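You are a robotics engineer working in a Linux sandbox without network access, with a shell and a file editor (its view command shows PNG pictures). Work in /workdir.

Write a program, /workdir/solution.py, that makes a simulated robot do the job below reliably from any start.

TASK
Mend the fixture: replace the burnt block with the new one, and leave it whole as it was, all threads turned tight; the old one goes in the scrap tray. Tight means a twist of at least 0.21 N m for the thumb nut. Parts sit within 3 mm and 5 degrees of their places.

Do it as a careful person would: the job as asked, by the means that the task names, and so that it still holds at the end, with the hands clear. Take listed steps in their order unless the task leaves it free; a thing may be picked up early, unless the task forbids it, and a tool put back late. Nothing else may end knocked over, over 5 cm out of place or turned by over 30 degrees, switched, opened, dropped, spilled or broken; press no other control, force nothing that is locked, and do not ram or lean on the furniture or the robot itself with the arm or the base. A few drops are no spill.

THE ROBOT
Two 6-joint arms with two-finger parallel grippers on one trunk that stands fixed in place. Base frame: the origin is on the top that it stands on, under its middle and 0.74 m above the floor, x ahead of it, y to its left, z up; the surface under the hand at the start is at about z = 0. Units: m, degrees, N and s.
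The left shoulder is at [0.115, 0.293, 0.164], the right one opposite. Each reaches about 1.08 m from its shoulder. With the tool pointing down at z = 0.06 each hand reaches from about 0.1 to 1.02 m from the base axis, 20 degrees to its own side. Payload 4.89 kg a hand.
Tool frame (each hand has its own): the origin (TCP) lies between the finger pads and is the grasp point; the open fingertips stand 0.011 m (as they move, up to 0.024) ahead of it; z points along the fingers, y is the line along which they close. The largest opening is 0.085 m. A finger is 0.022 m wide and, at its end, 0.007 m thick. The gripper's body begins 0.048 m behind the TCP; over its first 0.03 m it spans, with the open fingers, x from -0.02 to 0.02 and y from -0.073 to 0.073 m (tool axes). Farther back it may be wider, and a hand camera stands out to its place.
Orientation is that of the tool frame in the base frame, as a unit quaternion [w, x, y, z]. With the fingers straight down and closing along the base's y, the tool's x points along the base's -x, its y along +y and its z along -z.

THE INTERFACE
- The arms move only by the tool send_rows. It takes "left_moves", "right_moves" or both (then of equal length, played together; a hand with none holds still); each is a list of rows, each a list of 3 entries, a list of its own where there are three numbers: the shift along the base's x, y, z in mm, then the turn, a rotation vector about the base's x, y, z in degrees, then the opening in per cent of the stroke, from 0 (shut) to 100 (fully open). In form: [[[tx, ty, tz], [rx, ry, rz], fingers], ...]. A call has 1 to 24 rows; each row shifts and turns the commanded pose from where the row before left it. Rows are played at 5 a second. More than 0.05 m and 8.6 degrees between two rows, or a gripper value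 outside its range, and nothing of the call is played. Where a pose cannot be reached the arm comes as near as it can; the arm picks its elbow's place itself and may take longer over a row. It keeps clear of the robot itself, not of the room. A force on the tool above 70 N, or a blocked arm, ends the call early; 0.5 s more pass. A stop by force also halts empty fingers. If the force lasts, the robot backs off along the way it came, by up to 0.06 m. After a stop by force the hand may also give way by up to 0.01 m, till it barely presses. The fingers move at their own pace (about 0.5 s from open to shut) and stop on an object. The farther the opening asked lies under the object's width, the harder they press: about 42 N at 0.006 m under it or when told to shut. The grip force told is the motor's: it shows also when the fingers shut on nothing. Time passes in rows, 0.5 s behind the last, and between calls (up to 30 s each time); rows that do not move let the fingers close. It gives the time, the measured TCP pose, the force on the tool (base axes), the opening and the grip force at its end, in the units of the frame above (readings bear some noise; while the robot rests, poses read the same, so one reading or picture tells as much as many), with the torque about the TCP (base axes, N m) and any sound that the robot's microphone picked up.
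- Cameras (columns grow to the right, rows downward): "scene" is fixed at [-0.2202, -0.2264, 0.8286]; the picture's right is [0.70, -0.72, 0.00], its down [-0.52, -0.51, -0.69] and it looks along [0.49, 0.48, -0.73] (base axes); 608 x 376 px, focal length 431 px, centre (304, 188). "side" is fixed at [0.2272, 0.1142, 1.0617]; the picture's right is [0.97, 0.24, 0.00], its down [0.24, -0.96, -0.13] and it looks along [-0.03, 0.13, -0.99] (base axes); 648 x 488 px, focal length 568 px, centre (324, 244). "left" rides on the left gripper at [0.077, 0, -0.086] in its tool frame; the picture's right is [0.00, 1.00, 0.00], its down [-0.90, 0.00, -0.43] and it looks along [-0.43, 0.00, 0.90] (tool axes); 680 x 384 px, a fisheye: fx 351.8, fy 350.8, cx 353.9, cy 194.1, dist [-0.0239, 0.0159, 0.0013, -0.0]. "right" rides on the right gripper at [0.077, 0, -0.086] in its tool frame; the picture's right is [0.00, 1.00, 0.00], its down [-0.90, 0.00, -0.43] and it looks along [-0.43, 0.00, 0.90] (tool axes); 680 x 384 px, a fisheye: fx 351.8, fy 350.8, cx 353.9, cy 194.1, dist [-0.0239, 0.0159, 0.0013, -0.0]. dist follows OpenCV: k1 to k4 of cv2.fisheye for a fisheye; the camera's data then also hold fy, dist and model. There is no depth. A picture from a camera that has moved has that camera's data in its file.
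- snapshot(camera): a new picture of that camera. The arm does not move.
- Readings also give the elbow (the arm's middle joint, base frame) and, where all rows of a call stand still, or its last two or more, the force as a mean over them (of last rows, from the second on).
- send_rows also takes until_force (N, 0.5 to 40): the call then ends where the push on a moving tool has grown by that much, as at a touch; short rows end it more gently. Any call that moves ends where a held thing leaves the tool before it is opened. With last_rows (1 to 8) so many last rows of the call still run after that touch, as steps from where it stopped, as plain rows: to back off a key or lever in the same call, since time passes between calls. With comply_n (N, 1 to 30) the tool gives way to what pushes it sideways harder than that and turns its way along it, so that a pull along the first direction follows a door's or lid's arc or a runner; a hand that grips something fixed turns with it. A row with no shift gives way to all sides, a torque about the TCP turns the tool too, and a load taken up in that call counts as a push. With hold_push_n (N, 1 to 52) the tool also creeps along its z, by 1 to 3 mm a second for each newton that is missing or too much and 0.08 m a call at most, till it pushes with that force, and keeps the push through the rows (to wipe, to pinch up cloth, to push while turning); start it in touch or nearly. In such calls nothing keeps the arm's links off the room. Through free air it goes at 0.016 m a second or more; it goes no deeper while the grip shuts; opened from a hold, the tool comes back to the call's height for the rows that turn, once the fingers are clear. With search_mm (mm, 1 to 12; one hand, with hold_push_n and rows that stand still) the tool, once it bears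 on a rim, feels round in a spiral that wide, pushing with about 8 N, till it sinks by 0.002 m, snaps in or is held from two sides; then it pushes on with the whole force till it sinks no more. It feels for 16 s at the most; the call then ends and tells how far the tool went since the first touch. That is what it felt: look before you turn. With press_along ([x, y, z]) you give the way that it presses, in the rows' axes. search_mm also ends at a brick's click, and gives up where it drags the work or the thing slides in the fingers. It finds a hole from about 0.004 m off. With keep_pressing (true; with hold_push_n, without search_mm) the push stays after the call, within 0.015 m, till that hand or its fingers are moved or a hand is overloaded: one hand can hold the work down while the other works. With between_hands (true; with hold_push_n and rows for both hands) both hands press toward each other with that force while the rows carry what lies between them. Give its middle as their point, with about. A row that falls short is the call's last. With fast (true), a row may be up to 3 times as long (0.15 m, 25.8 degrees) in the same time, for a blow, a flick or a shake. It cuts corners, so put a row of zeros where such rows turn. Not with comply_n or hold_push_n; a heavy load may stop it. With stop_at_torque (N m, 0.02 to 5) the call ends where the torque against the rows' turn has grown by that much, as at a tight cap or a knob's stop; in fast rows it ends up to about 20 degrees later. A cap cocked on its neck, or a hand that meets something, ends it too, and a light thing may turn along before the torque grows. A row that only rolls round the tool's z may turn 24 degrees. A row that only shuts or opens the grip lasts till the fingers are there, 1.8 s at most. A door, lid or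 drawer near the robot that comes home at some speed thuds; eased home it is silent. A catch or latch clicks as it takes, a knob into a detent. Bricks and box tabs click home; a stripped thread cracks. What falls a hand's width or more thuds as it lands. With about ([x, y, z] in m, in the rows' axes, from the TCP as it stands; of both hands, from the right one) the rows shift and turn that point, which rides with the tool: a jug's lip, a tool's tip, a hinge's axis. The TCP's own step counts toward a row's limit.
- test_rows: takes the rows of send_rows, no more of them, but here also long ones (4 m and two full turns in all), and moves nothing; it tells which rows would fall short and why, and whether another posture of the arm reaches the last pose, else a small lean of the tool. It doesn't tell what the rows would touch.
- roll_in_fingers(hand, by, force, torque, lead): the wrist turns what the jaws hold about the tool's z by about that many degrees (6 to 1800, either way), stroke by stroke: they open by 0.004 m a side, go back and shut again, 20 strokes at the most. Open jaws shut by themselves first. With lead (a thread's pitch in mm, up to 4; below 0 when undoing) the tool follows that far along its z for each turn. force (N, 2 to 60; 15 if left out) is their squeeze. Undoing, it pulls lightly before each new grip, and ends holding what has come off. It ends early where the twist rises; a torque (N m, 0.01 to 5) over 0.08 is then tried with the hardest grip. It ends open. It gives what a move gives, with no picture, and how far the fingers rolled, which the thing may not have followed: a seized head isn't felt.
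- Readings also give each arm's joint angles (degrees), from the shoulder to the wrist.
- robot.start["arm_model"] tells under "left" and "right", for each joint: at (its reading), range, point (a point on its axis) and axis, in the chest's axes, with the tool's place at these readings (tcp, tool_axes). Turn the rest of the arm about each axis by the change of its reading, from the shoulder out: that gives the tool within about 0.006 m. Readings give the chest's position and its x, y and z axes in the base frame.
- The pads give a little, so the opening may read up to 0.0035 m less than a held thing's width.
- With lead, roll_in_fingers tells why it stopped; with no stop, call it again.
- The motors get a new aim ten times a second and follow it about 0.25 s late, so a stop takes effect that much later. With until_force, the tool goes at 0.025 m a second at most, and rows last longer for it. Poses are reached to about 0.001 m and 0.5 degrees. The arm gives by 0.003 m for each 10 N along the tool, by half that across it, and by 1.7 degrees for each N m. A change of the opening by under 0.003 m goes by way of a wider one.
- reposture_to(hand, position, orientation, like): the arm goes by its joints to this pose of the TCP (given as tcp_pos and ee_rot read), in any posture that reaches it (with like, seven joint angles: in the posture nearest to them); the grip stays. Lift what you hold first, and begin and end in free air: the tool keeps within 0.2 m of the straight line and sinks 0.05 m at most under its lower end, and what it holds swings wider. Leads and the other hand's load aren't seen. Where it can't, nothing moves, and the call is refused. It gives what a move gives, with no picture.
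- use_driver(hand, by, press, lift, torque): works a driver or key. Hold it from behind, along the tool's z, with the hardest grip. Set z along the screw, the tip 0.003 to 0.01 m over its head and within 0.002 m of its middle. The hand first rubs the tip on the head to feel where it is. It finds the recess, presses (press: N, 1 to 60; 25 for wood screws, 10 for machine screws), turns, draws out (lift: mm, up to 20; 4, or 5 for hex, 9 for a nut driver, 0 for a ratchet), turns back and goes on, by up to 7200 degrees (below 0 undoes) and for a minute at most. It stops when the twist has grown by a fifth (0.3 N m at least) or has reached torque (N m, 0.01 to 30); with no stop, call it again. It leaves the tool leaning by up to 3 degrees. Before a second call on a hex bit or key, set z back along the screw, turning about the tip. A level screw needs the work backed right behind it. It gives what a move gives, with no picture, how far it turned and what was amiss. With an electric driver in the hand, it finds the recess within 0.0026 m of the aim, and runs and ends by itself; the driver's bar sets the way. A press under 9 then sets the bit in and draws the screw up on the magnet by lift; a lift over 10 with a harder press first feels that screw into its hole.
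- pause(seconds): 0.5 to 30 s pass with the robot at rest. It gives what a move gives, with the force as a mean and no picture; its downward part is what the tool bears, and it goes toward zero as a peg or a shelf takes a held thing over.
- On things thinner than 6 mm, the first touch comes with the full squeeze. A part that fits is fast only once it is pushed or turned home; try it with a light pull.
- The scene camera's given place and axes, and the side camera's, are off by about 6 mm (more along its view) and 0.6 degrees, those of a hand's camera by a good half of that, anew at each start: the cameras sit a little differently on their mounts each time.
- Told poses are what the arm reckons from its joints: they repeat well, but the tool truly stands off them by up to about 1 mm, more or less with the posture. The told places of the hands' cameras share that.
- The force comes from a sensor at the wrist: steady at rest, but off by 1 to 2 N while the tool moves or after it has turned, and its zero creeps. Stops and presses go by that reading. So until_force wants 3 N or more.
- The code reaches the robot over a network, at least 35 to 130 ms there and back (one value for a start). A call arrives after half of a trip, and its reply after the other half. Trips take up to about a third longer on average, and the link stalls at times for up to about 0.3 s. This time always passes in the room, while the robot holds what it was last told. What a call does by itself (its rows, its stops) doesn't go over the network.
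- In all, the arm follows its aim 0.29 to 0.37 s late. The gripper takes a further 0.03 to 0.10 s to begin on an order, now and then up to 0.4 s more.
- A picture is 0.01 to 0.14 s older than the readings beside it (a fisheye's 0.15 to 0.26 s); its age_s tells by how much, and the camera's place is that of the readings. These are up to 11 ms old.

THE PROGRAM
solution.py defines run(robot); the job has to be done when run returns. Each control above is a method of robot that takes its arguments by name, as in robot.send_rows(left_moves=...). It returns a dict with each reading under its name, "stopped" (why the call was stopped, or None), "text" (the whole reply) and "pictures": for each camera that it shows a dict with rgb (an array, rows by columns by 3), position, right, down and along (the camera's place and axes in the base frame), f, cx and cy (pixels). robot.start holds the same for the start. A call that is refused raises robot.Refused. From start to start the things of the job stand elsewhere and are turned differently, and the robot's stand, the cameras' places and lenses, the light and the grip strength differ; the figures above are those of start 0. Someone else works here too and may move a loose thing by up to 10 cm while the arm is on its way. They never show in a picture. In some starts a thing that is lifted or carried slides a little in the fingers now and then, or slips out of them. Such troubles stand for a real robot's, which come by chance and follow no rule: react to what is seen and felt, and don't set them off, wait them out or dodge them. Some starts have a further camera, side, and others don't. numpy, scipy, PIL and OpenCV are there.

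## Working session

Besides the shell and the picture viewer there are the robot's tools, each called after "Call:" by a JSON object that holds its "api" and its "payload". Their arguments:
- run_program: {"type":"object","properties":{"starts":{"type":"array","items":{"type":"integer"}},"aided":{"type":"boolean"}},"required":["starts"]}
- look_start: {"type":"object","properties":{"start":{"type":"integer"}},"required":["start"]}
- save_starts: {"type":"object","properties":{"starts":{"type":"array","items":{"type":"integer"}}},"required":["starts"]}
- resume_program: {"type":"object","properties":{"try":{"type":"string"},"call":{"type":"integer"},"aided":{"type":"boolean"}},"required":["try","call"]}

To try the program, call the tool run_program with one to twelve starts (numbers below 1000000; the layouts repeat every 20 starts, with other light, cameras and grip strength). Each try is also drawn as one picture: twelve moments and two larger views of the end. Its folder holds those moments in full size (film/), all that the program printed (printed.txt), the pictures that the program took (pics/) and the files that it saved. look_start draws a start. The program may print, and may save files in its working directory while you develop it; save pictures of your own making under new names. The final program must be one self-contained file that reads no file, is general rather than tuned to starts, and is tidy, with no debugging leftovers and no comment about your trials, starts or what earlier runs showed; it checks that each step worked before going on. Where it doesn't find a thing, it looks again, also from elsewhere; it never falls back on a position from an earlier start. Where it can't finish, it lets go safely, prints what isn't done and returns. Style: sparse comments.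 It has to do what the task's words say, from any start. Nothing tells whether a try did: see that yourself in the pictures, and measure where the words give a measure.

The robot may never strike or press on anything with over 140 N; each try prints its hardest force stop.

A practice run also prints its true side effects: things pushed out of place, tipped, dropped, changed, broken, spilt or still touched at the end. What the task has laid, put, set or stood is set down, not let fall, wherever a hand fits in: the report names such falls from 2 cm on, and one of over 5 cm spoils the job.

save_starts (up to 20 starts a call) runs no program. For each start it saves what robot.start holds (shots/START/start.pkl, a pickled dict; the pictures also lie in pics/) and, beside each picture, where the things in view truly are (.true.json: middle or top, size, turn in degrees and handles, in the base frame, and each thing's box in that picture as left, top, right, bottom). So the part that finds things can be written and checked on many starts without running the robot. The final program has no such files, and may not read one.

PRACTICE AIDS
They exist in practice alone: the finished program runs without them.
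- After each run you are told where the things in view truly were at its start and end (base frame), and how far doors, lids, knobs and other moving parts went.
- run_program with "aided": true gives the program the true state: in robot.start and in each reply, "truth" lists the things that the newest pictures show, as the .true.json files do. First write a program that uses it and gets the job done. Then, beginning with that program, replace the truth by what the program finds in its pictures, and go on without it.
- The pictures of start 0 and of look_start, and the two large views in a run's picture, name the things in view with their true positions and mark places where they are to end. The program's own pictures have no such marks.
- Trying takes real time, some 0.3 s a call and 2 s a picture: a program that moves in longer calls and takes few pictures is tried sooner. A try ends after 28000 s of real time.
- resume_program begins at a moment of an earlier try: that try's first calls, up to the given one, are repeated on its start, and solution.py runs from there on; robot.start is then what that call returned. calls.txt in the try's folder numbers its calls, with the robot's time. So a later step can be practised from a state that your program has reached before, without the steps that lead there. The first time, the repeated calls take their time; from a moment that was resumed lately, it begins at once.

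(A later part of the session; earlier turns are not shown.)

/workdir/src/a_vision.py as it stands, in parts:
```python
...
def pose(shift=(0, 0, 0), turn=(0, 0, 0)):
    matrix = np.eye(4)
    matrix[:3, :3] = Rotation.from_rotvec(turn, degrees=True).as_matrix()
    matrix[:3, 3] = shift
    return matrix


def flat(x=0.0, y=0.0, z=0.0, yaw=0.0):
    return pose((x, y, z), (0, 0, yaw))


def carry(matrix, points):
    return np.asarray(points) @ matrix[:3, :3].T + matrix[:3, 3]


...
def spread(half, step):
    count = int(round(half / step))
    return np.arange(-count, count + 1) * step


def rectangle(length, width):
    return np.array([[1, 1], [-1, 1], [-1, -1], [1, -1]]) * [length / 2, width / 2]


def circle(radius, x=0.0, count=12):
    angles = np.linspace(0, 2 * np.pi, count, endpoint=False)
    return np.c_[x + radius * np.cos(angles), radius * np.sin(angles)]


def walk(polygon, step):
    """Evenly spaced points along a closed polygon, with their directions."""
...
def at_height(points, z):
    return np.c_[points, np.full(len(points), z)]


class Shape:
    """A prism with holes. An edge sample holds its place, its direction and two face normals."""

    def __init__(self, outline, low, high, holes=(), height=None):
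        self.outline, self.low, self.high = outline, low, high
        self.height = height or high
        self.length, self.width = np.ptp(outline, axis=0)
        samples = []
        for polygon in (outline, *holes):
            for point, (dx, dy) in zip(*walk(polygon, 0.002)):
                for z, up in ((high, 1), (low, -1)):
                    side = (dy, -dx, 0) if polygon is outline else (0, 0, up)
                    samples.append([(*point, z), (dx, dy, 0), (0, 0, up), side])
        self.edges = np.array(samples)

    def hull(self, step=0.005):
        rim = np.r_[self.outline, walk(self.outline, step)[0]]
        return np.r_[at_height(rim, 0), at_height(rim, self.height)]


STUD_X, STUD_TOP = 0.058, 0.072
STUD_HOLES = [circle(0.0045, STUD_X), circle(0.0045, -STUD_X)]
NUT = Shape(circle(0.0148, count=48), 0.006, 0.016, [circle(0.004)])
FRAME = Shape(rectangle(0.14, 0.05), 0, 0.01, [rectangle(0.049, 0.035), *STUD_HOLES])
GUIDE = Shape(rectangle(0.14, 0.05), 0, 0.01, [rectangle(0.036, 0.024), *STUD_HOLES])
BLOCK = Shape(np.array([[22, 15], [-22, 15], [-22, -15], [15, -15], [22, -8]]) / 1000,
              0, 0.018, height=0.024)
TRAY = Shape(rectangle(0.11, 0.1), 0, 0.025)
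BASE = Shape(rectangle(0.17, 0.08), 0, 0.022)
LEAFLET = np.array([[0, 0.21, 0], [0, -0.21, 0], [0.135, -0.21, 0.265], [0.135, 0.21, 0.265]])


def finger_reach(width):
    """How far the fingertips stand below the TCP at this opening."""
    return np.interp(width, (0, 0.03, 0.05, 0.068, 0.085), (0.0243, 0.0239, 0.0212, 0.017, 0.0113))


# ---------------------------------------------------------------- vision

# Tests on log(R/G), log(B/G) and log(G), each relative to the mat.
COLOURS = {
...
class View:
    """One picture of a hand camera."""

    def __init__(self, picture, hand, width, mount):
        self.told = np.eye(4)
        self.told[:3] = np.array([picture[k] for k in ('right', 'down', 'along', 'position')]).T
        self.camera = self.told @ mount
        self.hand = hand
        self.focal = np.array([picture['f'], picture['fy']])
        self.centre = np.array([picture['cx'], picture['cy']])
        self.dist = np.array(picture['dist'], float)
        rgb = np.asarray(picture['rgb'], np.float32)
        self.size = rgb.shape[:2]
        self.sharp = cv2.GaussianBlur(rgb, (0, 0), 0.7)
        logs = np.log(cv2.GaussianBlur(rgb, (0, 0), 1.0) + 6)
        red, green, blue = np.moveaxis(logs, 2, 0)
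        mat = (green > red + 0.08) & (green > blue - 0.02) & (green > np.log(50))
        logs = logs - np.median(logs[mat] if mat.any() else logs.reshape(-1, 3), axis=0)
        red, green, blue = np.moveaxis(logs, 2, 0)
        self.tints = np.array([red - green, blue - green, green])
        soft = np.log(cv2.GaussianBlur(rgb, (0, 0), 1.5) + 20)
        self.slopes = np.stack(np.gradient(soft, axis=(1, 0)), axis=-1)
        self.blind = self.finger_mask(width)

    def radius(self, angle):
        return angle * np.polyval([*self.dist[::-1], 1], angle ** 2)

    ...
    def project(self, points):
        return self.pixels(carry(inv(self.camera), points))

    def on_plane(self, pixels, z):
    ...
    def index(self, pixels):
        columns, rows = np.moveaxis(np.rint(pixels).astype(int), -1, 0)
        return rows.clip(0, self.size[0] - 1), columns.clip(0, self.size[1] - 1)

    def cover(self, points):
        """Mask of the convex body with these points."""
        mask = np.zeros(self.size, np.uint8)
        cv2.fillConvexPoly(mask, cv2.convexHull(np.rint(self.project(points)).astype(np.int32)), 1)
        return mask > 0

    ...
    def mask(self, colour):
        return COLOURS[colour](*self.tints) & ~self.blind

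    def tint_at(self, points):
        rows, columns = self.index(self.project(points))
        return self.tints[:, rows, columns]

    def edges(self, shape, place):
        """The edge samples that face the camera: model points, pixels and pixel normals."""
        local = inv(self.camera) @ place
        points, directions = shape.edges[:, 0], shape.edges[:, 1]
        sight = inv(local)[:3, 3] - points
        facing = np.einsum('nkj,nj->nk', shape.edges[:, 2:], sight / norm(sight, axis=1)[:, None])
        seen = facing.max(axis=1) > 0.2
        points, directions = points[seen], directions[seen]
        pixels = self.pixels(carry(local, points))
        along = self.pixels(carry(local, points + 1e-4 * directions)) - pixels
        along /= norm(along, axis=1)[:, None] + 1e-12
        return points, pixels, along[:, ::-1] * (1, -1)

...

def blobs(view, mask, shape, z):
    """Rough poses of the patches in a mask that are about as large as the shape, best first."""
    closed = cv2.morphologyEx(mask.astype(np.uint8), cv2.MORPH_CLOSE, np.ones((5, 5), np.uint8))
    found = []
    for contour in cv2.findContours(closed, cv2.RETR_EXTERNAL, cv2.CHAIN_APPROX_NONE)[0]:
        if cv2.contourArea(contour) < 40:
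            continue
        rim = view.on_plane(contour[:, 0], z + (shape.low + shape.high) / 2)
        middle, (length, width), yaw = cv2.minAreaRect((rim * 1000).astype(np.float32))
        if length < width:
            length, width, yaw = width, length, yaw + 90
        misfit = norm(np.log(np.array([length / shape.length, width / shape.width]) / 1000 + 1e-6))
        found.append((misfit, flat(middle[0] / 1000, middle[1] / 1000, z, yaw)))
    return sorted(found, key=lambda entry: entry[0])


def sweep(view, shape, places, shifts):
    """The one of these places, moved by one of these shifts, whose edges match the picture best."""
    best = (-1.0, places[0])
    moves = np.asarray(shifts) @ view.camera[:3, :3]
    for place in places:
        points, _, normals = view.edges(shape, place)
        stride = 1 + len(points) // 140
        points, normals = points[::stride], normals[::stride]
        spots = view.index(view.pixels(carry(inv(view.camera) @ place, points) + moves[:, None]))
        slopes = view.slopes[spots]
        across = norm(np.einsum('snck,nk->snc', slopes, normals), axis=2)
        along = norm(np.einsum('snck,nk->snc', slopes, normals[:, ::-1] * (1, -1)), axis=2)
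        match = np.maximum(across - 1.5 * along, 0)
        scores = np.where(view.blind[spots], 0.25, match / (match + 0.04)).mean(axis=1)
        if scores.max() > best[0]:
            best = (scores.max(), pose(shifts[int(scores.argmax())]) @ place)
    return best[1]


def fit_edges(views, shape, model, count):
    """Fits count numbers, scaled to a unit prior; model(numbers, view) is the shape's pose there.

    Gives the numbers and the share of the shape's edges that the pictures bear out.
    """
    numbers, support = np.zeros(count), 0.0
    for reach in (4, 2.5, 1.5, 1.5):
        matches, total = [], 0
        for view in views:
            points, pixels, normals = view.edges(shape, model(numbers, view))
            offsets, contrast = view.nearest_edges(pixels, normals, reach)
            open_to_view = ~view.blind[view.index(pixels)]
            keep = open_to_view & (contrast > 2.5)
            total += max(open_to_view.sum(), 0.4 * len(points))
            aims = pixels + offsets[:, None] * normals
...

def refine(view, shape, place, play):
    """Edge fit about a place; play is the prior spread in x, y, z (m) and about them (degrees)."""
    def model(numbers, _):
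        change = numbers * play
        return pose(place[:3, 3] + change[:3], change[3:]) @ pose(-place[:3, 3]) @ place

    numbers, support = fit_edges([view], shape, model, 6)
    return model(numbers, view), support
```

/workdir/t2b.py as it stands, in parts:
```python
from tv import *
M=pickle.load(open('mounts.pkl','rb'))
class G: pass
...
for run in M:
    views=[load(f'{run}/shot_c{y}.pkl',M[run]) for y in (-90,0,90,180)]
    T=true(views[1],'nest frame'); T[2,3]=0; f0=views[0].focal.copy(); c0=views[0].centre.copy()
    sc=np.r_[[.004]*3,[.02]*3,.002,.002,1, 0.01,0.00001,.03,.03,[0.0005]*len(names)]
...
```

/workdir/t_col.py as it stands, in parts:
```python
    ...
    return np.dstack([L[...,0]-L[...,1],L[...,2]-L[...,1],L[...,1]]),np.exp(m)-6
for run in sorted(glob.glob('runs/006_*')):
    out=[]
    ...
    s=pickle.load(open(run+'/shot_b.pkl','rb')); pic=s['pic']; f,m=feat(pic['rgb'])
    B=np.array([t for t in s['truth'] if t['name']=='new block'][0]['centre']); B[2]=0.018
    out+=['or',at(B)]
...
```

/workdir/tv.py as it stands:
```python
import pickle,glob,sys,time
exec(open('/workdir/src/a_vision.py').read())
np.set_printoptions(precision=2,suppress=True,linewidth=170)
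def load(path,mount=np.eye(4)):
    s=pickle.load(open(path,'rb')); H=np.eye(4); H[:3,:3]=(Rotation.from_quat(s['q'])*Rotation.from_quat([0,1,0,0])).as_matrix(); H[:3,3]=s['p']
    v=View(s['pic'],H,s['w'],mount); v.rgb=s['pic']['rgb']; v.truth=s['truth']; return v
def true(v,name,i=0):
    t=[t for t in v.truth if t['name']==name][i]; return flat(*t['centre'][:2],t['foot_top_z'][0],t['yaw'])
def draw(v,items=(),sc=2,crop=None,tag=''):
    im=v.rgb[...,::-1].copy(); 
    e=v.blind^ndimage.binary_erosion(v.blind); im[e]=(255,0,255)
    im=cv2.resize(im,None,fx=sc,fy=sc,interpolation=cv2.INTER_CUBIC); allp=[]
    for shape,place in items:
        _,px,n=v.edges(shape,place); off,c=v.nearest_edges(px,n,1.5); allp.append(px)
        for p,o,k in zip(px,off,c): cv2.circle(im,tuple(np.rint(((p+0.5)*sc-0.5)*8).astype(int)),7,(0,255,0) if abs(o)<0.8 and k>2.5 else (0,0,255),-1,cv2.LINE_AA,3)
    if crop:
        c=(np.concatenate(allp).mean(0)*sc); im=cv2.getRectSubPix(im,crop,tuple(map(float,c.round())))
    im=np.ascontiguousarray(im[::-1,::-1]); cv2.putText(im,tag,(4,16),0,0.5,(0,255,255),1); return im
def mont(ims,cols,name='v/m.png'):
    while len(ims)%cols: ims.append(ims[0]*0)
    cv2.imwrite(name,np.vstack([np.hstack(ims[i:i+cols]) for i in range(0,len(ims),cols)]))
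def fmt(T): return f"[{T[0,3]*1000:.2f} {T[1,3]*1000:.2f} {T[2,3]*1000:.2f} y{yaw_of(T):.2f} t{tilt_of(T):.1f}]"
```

View /workdir/v/m.png

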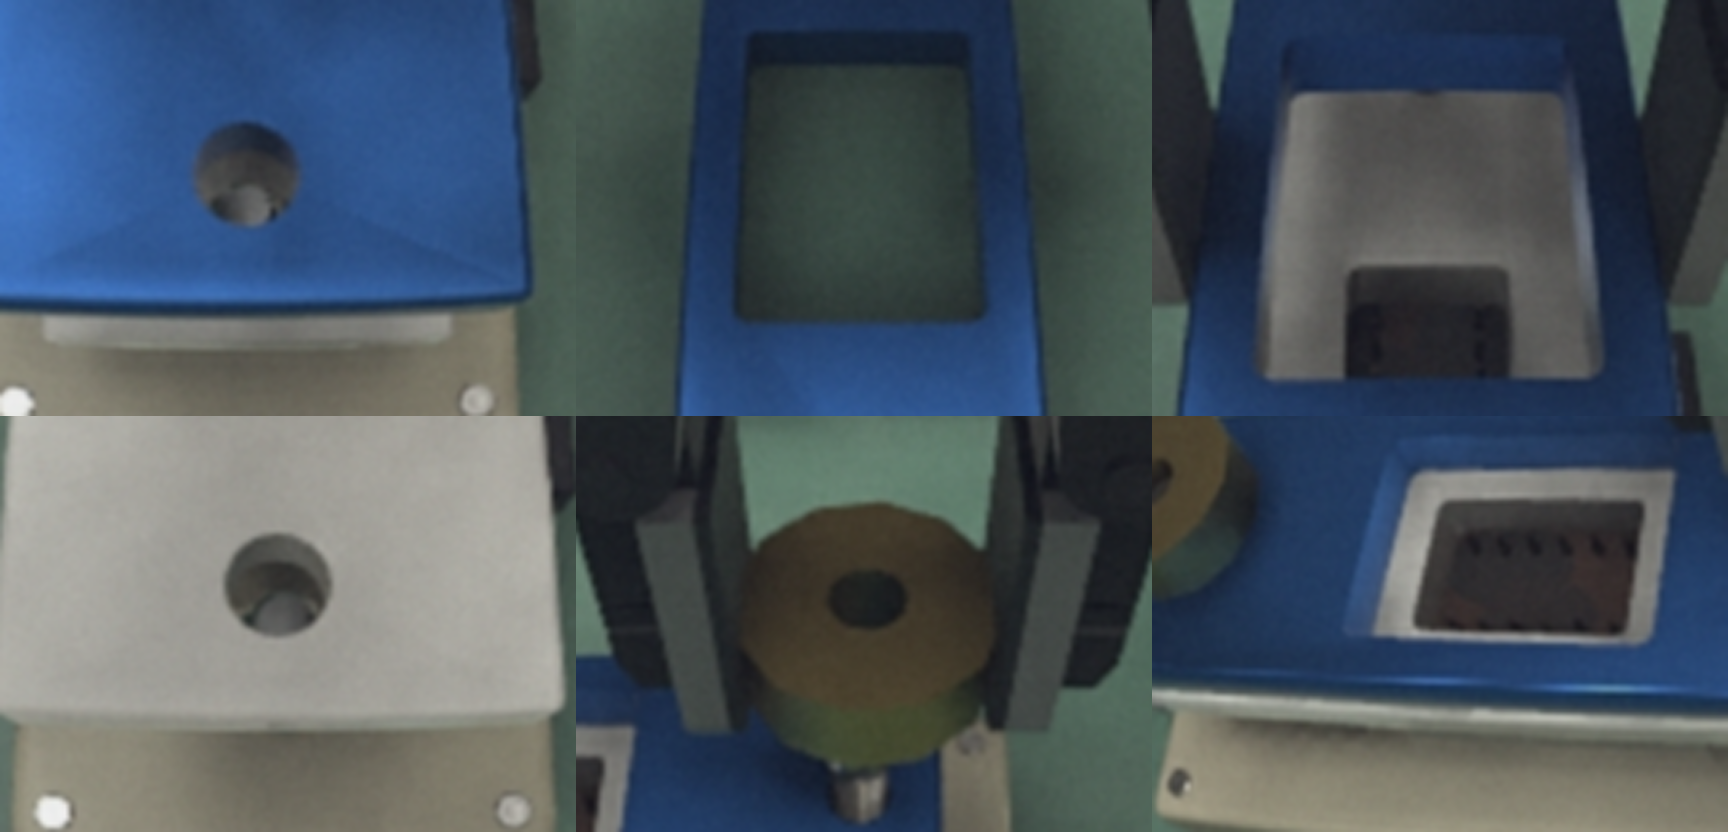

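```bash
cd /workdir && python - <<'E'
s=open('src/a_vision.py').read()
a=s.index('class Shape:'); b=s.index('def finger_reach')
s=s[:a]+'''class Shape:
    """A prism with holes. An edge sample holds its place, its direction and two face normals."""

    def __init__(self, outline, low, high, window=None, bores=(), height=None, rounding=0.0):
        self.outline, self.low, self.high = outline, low, high
        self.height = height or high
        self.length, self.width = np.ptp(outline, axis=0)
        holes = [*bores] if window is None else [window[::-1], *bores]
        samples = []
        for polygon in (outline, *holes):
            inset = rounding if polygon is outline else 0.0
            for point, (dx, dy) in zip(*walk(polygon, 0.002)):
                for z, up in ((high, 1), (low, -1)):
                    side = (0, 0, up) if any(polygon is bore for bore in bores) else (dy, -dx, 0)
                    place = np.array([*point, z]) - inset * np.array([dy, -dx, up])
                    samples.append([place, (dx, dy, 0), (0, 0, up), side])
        self.edges = np.array(samples)
        rim = np.r_[outline, walk(outline, 0.01)[0]]
        self.hull = np.r_[at_height(rim, low), at_height(rim, high)]
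        self.bulk = np.r_[at_height(rim, 0), at_height(rim, self.height), at_height(rim / 2, 0)]
        grid = product(spread(self.length / 2, 0.004), spread(self.width / 2, 0.004))
        self.face = at_height([point for point in grid if depth_in(outline, point) > 0.002 and
                               all(depth_in(hole, point) < -0.002 for hole in holes)], high)

    def edges_at(self, x, z):
        edges = self.edges.copy()
        edges[:, 0] += (x, 0, z)
        return edges


STUD_X, STUD_TOP, PITCH, THREAD = 0.058, 0.072, 0.00125, 0.007
BLOCK_Z, GUIDE_Z, FRAME_Z, NUT_Z, RIM_Z, TRAY_FLOOR = 0.022, 0.04, 0.05, 0.06, 0.028, 0.004
BORES = [circle(0.0046, STUD_X), circle(0.0046, -STUD_X)]
NUT = Shape(circle(0.0148, count=48), 0.006, 0.016, bores=[circle(0.0043)])
FRAME = Shape(rectangle(0.14, 0.05), 0, 0.01, rectangle(0.049, 0.035), BORES, rounding=0.0003)
GUIDE = Shape(rectangle(0.14, 0.05), 0, 0.01, rectangle(0.036, 0.024), BORES, rounding=0.0002)
BLOCK = Shape(np.array([[22, 15], [-22, 15], [-22, -15], [15, -15], [22, -8]]) / 1000,
              0, 0.018, height=0.024)
TRAY = Shape(rectangle(0.11, 0.1), 0, 0.025)
BASE = Shape(rectangle(0.17, 0.08), 0, 0.022)
STUD = Shape(rectangle(0.008, 0.008), 0, STUD_TOP)
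LEAFLET = np.array([[0, 0.21, 0], [0, -0.21, 0], [0.135, -0.21, 0.265], [0.135, 0.21, 0.265]])
WHOLE_FIXTURE = np.r_[FRAME.edges_at(0, FRAME_Z)[abs(FRAME.edges[:, 0, 0]) < 0.04],
                      NUT.edges_at(STUD_X, NUT_Z), NUT.edges_at(-STUD_X, NUT_Z)]
BLOCK_MARK, POCKET_MARK = (0.016, -0.007, 0.018), (0.0205, -0.0135, 0.026)


'''+s[b:]
s=s.replace('''    """One picture of a hand camera."""

    def __init__(self, picture, hand, width, mount):''','''    """One picture of a hand camera; trim corrects the camera's told place, axes and lens."""

    def __init__(self, picture, hand, width, trim):''')
s=s.replace('''        self.camera = self.told @ mount
        self.hand = hand
        self.focal = np.array([picture['f'], picture['fy']])
        self.centre = np.array([picture['cx'], picture['cy']])
        self.dist = np.array(picture['dist'], float)
''','''        self.lens = np.array([picture[k] for k in ('f', 'fy', 'cx', 'cy')])
        self.dist = np.array(picture['dist'], float)
        self.hand = hand
        self.adjust(trim)
''')
s=s.replace('''    def radius(self, angle):''','''    def adjust(self, trim):
        self.camera = self.told @ pose(trim[:3], trim[3:6])
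        self.focal = self.lens[:2] * (1 + trim[6])
        self.centre = self.lens[2:] + trim[7:9]

    def radius(self, angle):''')
s=s.replace('''    def edges(self, shape, place):''','''    def facing(self, edges, place):''')
s=s.replace('points, directions = shape.edges[:, 0], shape.edges[:, 1]','points, directions = edges[:, 0], edges[:, 1]').replace("shape.edges[:, 2:], sight","edges[:, 2:], sight")
a=s.index('def blobs('); b=s.index('def sweep(')
s=s[:a]+'''def patches(mask, least=40):
    """Outlines of the connected patches in a mask, largest first."""
    closed = cv2.morphologyEx(mask.astype(np.uint8), cv2.MORPH_CLOSE, np.ones((5, 5), np.uint8))
    opened = cv2.morphologyEx(closed, cv2.MORPH_OPEN, np.ones((3, 3), np.uint8))
    outlines = cv2.findContours(opened, cv2.RETR_EXTERNAL, cv2.CHAIN_APPROX_NONE)[0]
    outlines = sorted(outlines, key=cv2.contourArea, reverse=True)
    return [outline[:, 0] for outline in outlines if cv2.contourArea(outline) >= least]


def filled(outline, size):
    return cv2.fillPoly(np.zeros(size, np.uint8), [outline], 1) > 0


def bounding_box(points):
    """Middle, length, width and yaw of the smallest rectangle round these points."""
    middle, (length, width), yaw = cv2.minAreaRect((points[:, :2] * 1000).astype(np.float32))
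    if length < width:
        length, width, yaw = width, length, yaw + 90
    return np.array(middle) / 1000, length / 1000, width / 1000, yaw


def overlay(views, masks, render, guesses, stride):
    """Slides and turns a silhouette until it covers the masks; gives its pose and the overlap."""
    gains = [np.where(view.blind, 0, np.where(mask, 1, -1)) for view, mask in zip(views, masks)]
    results = []
    for guess in guesses:
        def moved(change):
            return nudged(guess, (change[0] * stride, change[1] * stride, 0), (0, 0, change[2] * 12))

        def cost(change):
            place = moved(change)
            return -sum(gain[render(view, place)].sum() for view, gain in zip(views, gains))

        simplex = np.r_[np.zeros((1, 3)), np.eye(3)]
        best = minimize(cost, simplex[0], method='Nelder-Mead', options={
            'initial_simplex': simplex, 'xatol': 0.03, 'fatol': np.inf, 'maxfev': 160})
        results.append((best.fun, moved(best.x)))
    place = min(results, key=lambda result: result[0])[1]
    shapes = [render(view, place) & ~view.blind for view in views]
    both = sum((shape & mask).sum() for shape, mask in zip(shapes, masks))
    either = sum((shape | mask & ~view.blind).sum() for shape, mask, view in zip(shapes, masks, views))
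    return place, both / max(either, 1)


'''+s[b:]
s=s.replace('def sweep(view, shape,','def sweep(view, edges,').replace('view.edges(shape, ','view.facing(edges, ').replace('def fit_edges(views, shape,','def fit_edges(views, edges,')
a=s.index('def refine(')
s=s[:a]+'''def refine(view, edges, place, play):
    """Edge fit about a place; play is the prior spread along its axes (m) and about them (degrees)."""
    def model(numbers, _):
        change = numbers * play
        return place @ pose(change[:3], change[3:])

    numbers, support = fit_edges([view], edges, model, np.zeros(6))
    return model(numbers, view), support


def calibrate(views, guess):
    """The camera's trim and the fixture's pose that best explain these views of the whole fixture."""
    priors = np.array([0.002, 0.002, 0.003, 0.1, 0.1, 0.2, 0.006, 0.7, 0.7, 0.01, 0.01, 5])
    marks = at_height(FRAME.outline * 0.6, NUT_Z + 0.006)
    shifts = list(product(spread(0.012, 0.0015), spread(0.012, 0.0015), spread(0.005, 0.005)))
    sighted = []
    for view in views:
        place = sweep(view, WHOLE_FIXTURE, [guess @ flat(yaw=a) for a in spread(3, 1.5)], shifts)
        place, _ = refine(view, WHOLE_FIXTURE, place, (0.003, 0.003, 0.004, 0.5, 0.5, 2))
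        sighted.append(view.project(carry(place, marks)))

    def model(numbers, view):
        values = numbers * priors
        view.adjust(values[:9])
        return guess @ flat(values[9], values[10], 0, values[11])

    def residuals(numbers):
        places = [model(numbers, view) for view in views]
        pixels = [view.project(carry(place, marks)) for view, place in zip(views, places)]
        return np.r_[np.ravel(np.subtract(pixels, sighted)), numbers]

    rough = least_squares(residuals, np.zeros(12), loss='soft_l1', f_scale=2).x
    numbers, support = fit_edges(views, WHOLE_FIXTURE, model, rough)
    return (numbers * priors)[:9], model(numbers, views[0]), support


def redder_end(view, place, mark):
    """By how much a mark's spot is redder than the spot half a turn round."""
    spot = at_height(np.r_[circle(0.0007, count=6), circle(0.0016)], 0) + mark
    scores = [np.sort(view.tint_at(carry(place @ flat(yaw=yaw), spot))[0])[-6:].mean()
              for yaw in (0, 180)]
    return scores[0] - scores[1]
'''
s=s.replace('''def fit_edges(views, edges, model, count):
    """Fits count numbers, scaled''','''def fit_edges(views, edges, model, numbers):
    """Fits the numbers, scaled''').replace("    numbers, support = np.zeros(count), 0.0\n","    support = 0.0\n")
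s=s.replace('''def carry(matrix, points):''','''def nudged(matrix, shift=(0, 0, 0), turn=(0, 0, 0)):
    """The pose shifted and turned about its own origin, in the base's axes."""
    return pose(matrix[:3, 3] + shift, turn) @ pose(-matrix[:3, 3]) @ matrix


def carry(matrix, points):''')
open('src/a_vision.py','w').write(s)
t=open('tv.py').read()
t=t.replace('mount=np.eye(4)','mount=np.zeros(9)').replace('v.edges(shape,place)','v.facing(shape,place)')
open('tv.py','w').write(t)
E
cat > t1.py <<'E'
from tv import *
ims=[];M={}
for run in sorted(glob.glob('runs/006_*'))+['runs/004_start4']:
    t=time.time()
    views=[load(f'{run}/shot_c{y}.pkl') for y in (-90,0,90,180)]
    T=true(views[1],'nest frame'); T[2,3]=0
    n,f,sup=calibrate(views,T@flat(0.003,-0.002,0,2)); M[run]=n
    out=[run[5:],fmt(inv(T)@f),round(sup,2),n[:3]*1000,n[3:6],round(n[6]*100,2),n[7:]]
    if '006' in run:
        v=load(f'{run}/shot_b.pkl',n); B=true(v,'new block'); best=None
        for o in patches(v.mask('orange'))[:3]:
            mid,l,w,yaw=bounding_box(v.on_plane(o,0.012))
            p,q=overlay([v],[filled(cv2.convexHull(o),v.size)],lambda v,p:v.cover(carry(p,BLOCK.hull)),[flat(*mid,0,yaw+a) for a in (0,60,120)],0.008)
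            if best is None or q>best[1]: best=p,q
        p,q=best
        p1=sweep(v,BLOCK.edges,[p@flat(yaw=a+b) for a in spread(12,3) for b in (0,180)],list(product(spread(.005,.001),spread(.005,.001),[0])))
        r=redder_end(v,p1,BLOCK_MARK)
        p2,s=refine(v,BLOCK.edges,p1,(.002,.002,.0003,0,0,3)); out=[*out[:3],out[3],out[5],'|',fmt(inv(B)@p),round(q,2),fmt(inv(B)@p2),round(s,2),round(r,2)]
        ims.append(draw(v,[(BLOCK.edges,p2)],2.4,(400,330)))
    print(*out,round(time.time()-t,1))
mont(ims,4); pickle.dump(M,open('mounts.pkl','wb'))
E
python t1.py
```

```text
Traceback (most recent call last):
  File "/workdir/t1.py", line 1, in <module>
    from tv import *
  File "/workdir/tv.py", line 2, in <module>
    exec(open('/workdir/src/a_vision.py').read())
    ~~~~^^^^^^^^^^^^^^^^^^^^^^^^^^^^^^^^^^^^^^^^^
  File "<string>", line 111, in <module>
  File "<string>", line 99, in __init__
NameError: name 'depth_in' is not defined
```

View /workdir/v/m.png

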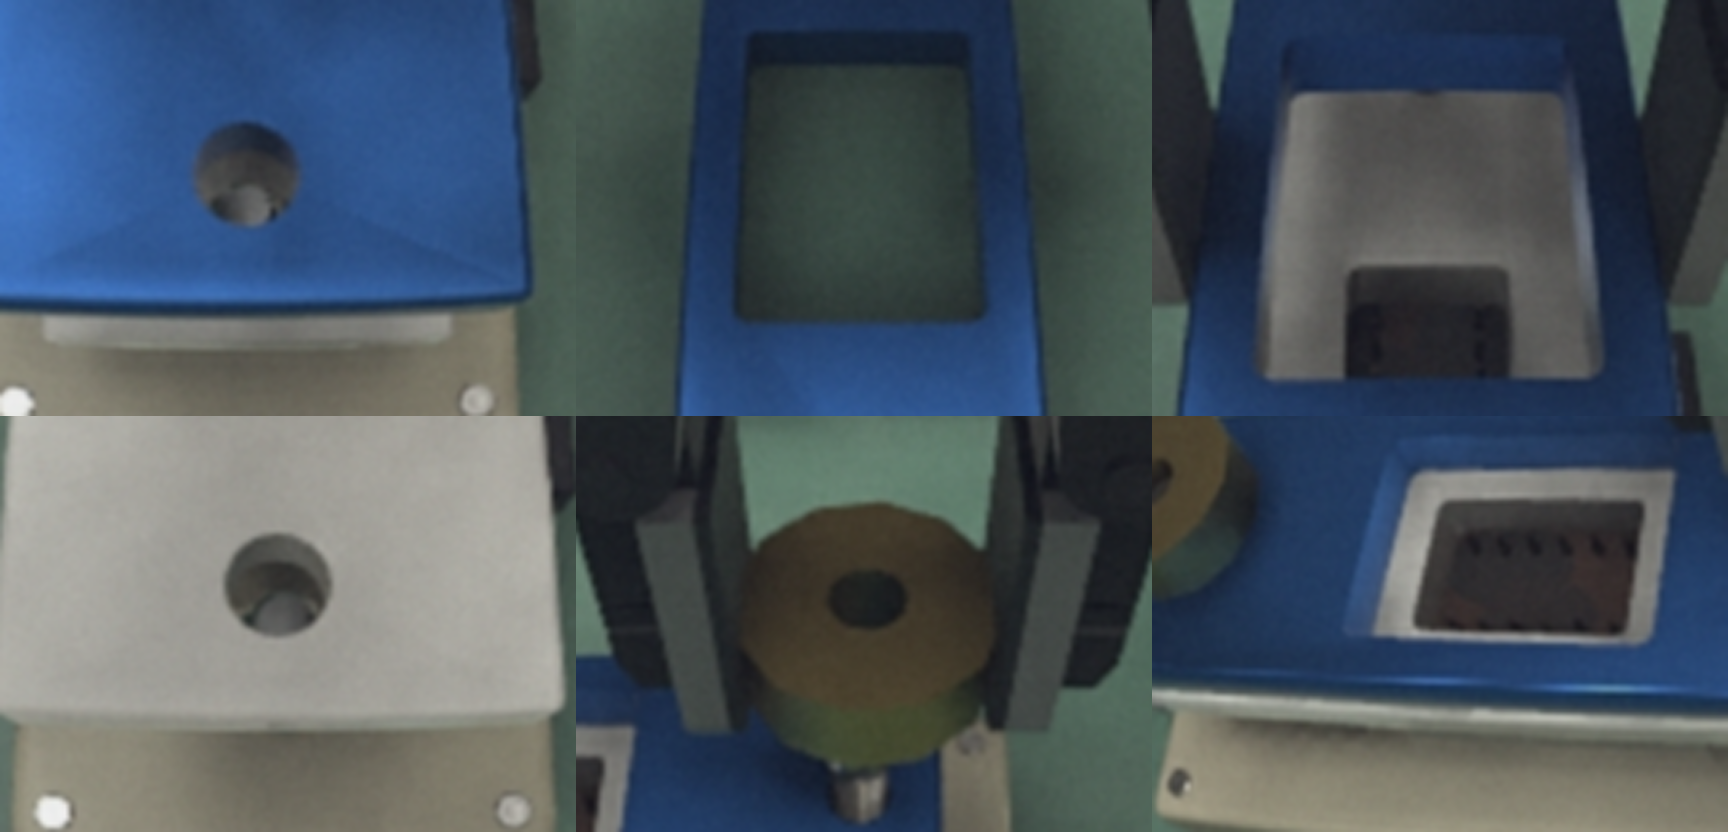

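```bash
cd /workdir && python - <<'E'
s=open('src/a_vision.py').read()
s=s.replace('''class Shape:''','''def depth_in(polygon, point):
    return cv2.pointPolygonTest(np.float32(polygon * 1000), np.multiply(point, 1000.0), True) / 1000


class Shape:''')
open('src/a_vision.py','w').write(s)
E
python t1.py
```

```text
006_start0 [-0.61 -0.50 0.00 y0.10 t0.0] 0.81 [ 1.    0.15 -3.28] 0.16 | [0.16 -0.44 0.00 y0.41 t0.0] 0.95 [0.88 -0.20 -0.06 y0.25 t0.0] 1.0 0.22 1.3
006_start11 [-0.60 -0.60 0.00 y-0.01 t0.0] 0.78 [ 1.91 -2.11  1.07] 0.09 | [-0.28 -0.97 0.00 y-0.44 t0.0] 0.96 [0.49 -1.07 -0.16 y-0.38 t0.0] 0.96 0.24 1.3
006_start12 [-0.22 -0.91 0.00 y-0.16 t0.0] 0.82 [ 3.58 -4.21 -4.13] -0.3 | [-0.77 0.79 0.00 y1.74 t0.0] 0.94 [-1.15 0.84 -0.16 y-0.48 t0.0] 0.95 0.25 1.3
006_start13 [0.03 -1.06 0.00 y0.08 t0.0] 0.81 [ 0.79 -0.46  1.  ] -0.18 | [-0.11 -0.31 0.00 y-1.23 t0.0] 0.95 [0.06 -1.15 -0.10 y-0.11 t0.0] 0.97 0.09 1.2
006_start14 [0.58 0.51 0.00 y0.06 t0.0] 0.83 [ 2.35 -2.35 -1.18] -0.32 | [-0.62 -1.07 0.00 y-1.05 t0.0] 0.96 [-0.54 -0.54 -0.12 y0.07 t0.0] 0.97 0.27 1.1
006_start15 [-0.96 0.13 0.00 y0.02 t0.0] 0.85 [-0.74  1.32 -4.46] 0.23 | [1.32 -1.19 0.00 y-0.65 t0.0] 0.97 [1.16 -0.51 -0.08 y-0.50 t0.0] 0.97 0.3 1.5
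006_start16 [0.77 -0.80 0.00 y-0.38 t0.0] 0.83 [ -1.6    2.11 -10.26] -0.85 | [-1.14 1.11 0.00 y-0.33 t0.0] 0.94 [0.11 1.10 -0.11 y-0.49 t0.0] 1.0 0.26 1.2
006_start19 [-0.18 0.37 0.00 y-0.31 t0.0] 0.88 [ 0.63 -0.72 -3.25] -0.44 | [-0.50 0.51 0.00 y1.45 t0.0] 0.96 [-0.61 0.08 -0.19 y-0.25 t0.0] 1.0 0.05 1.2
006_start2 [-1.00 -0.12 0.00 y0.16 t0.0] 0.86 [ 3.07 -3.59  4.08] 0.64 | [-1.55 0.82 0.00 y-0.17 t0.0] 0.96 [-1.09 0.27 -0.20 y0.14 t0.0] 0.98 0.32 1.1
006_start5 [0.61 -0.39 0.00 y-0.15 t0.0] 0.86 [ 1.06 -0.24  1.18] 0.44 | [-0.15 0.40 0.00 y-0.34 t0.0] 0.97 [-0.60 0.29 -0.11 y-0.57 t0.0] 0.96 0.26 1.1
006_start7 [0.65 0.55 0.00 y-0.15 t0.0] 0.84 [-0.28 -3.21 -0.37] -0.39 | [1.21 -0.45 0.00 y-1.32 t0.0] 0.93 [0.71 -0.60 -0.13 y-0.30 t0.0] 0.99 0.04 1.1
006_start8 [-0.23 0.06 0.00 y0.09 t0.0] 0.85 [-0.89 -1.02 -0.87] 0.08 | [-1.70 -0.25 0.00 y0.79 t0.0] 0.95 [-0.11 -0.09 -0.17 y-0.53 t0.0] 0.98 0.33 1.1
004_start4 [-0.45 -0.76 0.00 y0.05 t0.0] 0.86 [ 0.1  -1.9   1.83] [-0.1  -0.02 -0.07] -0.38 [ 0.18 -0.64] 1.0
```

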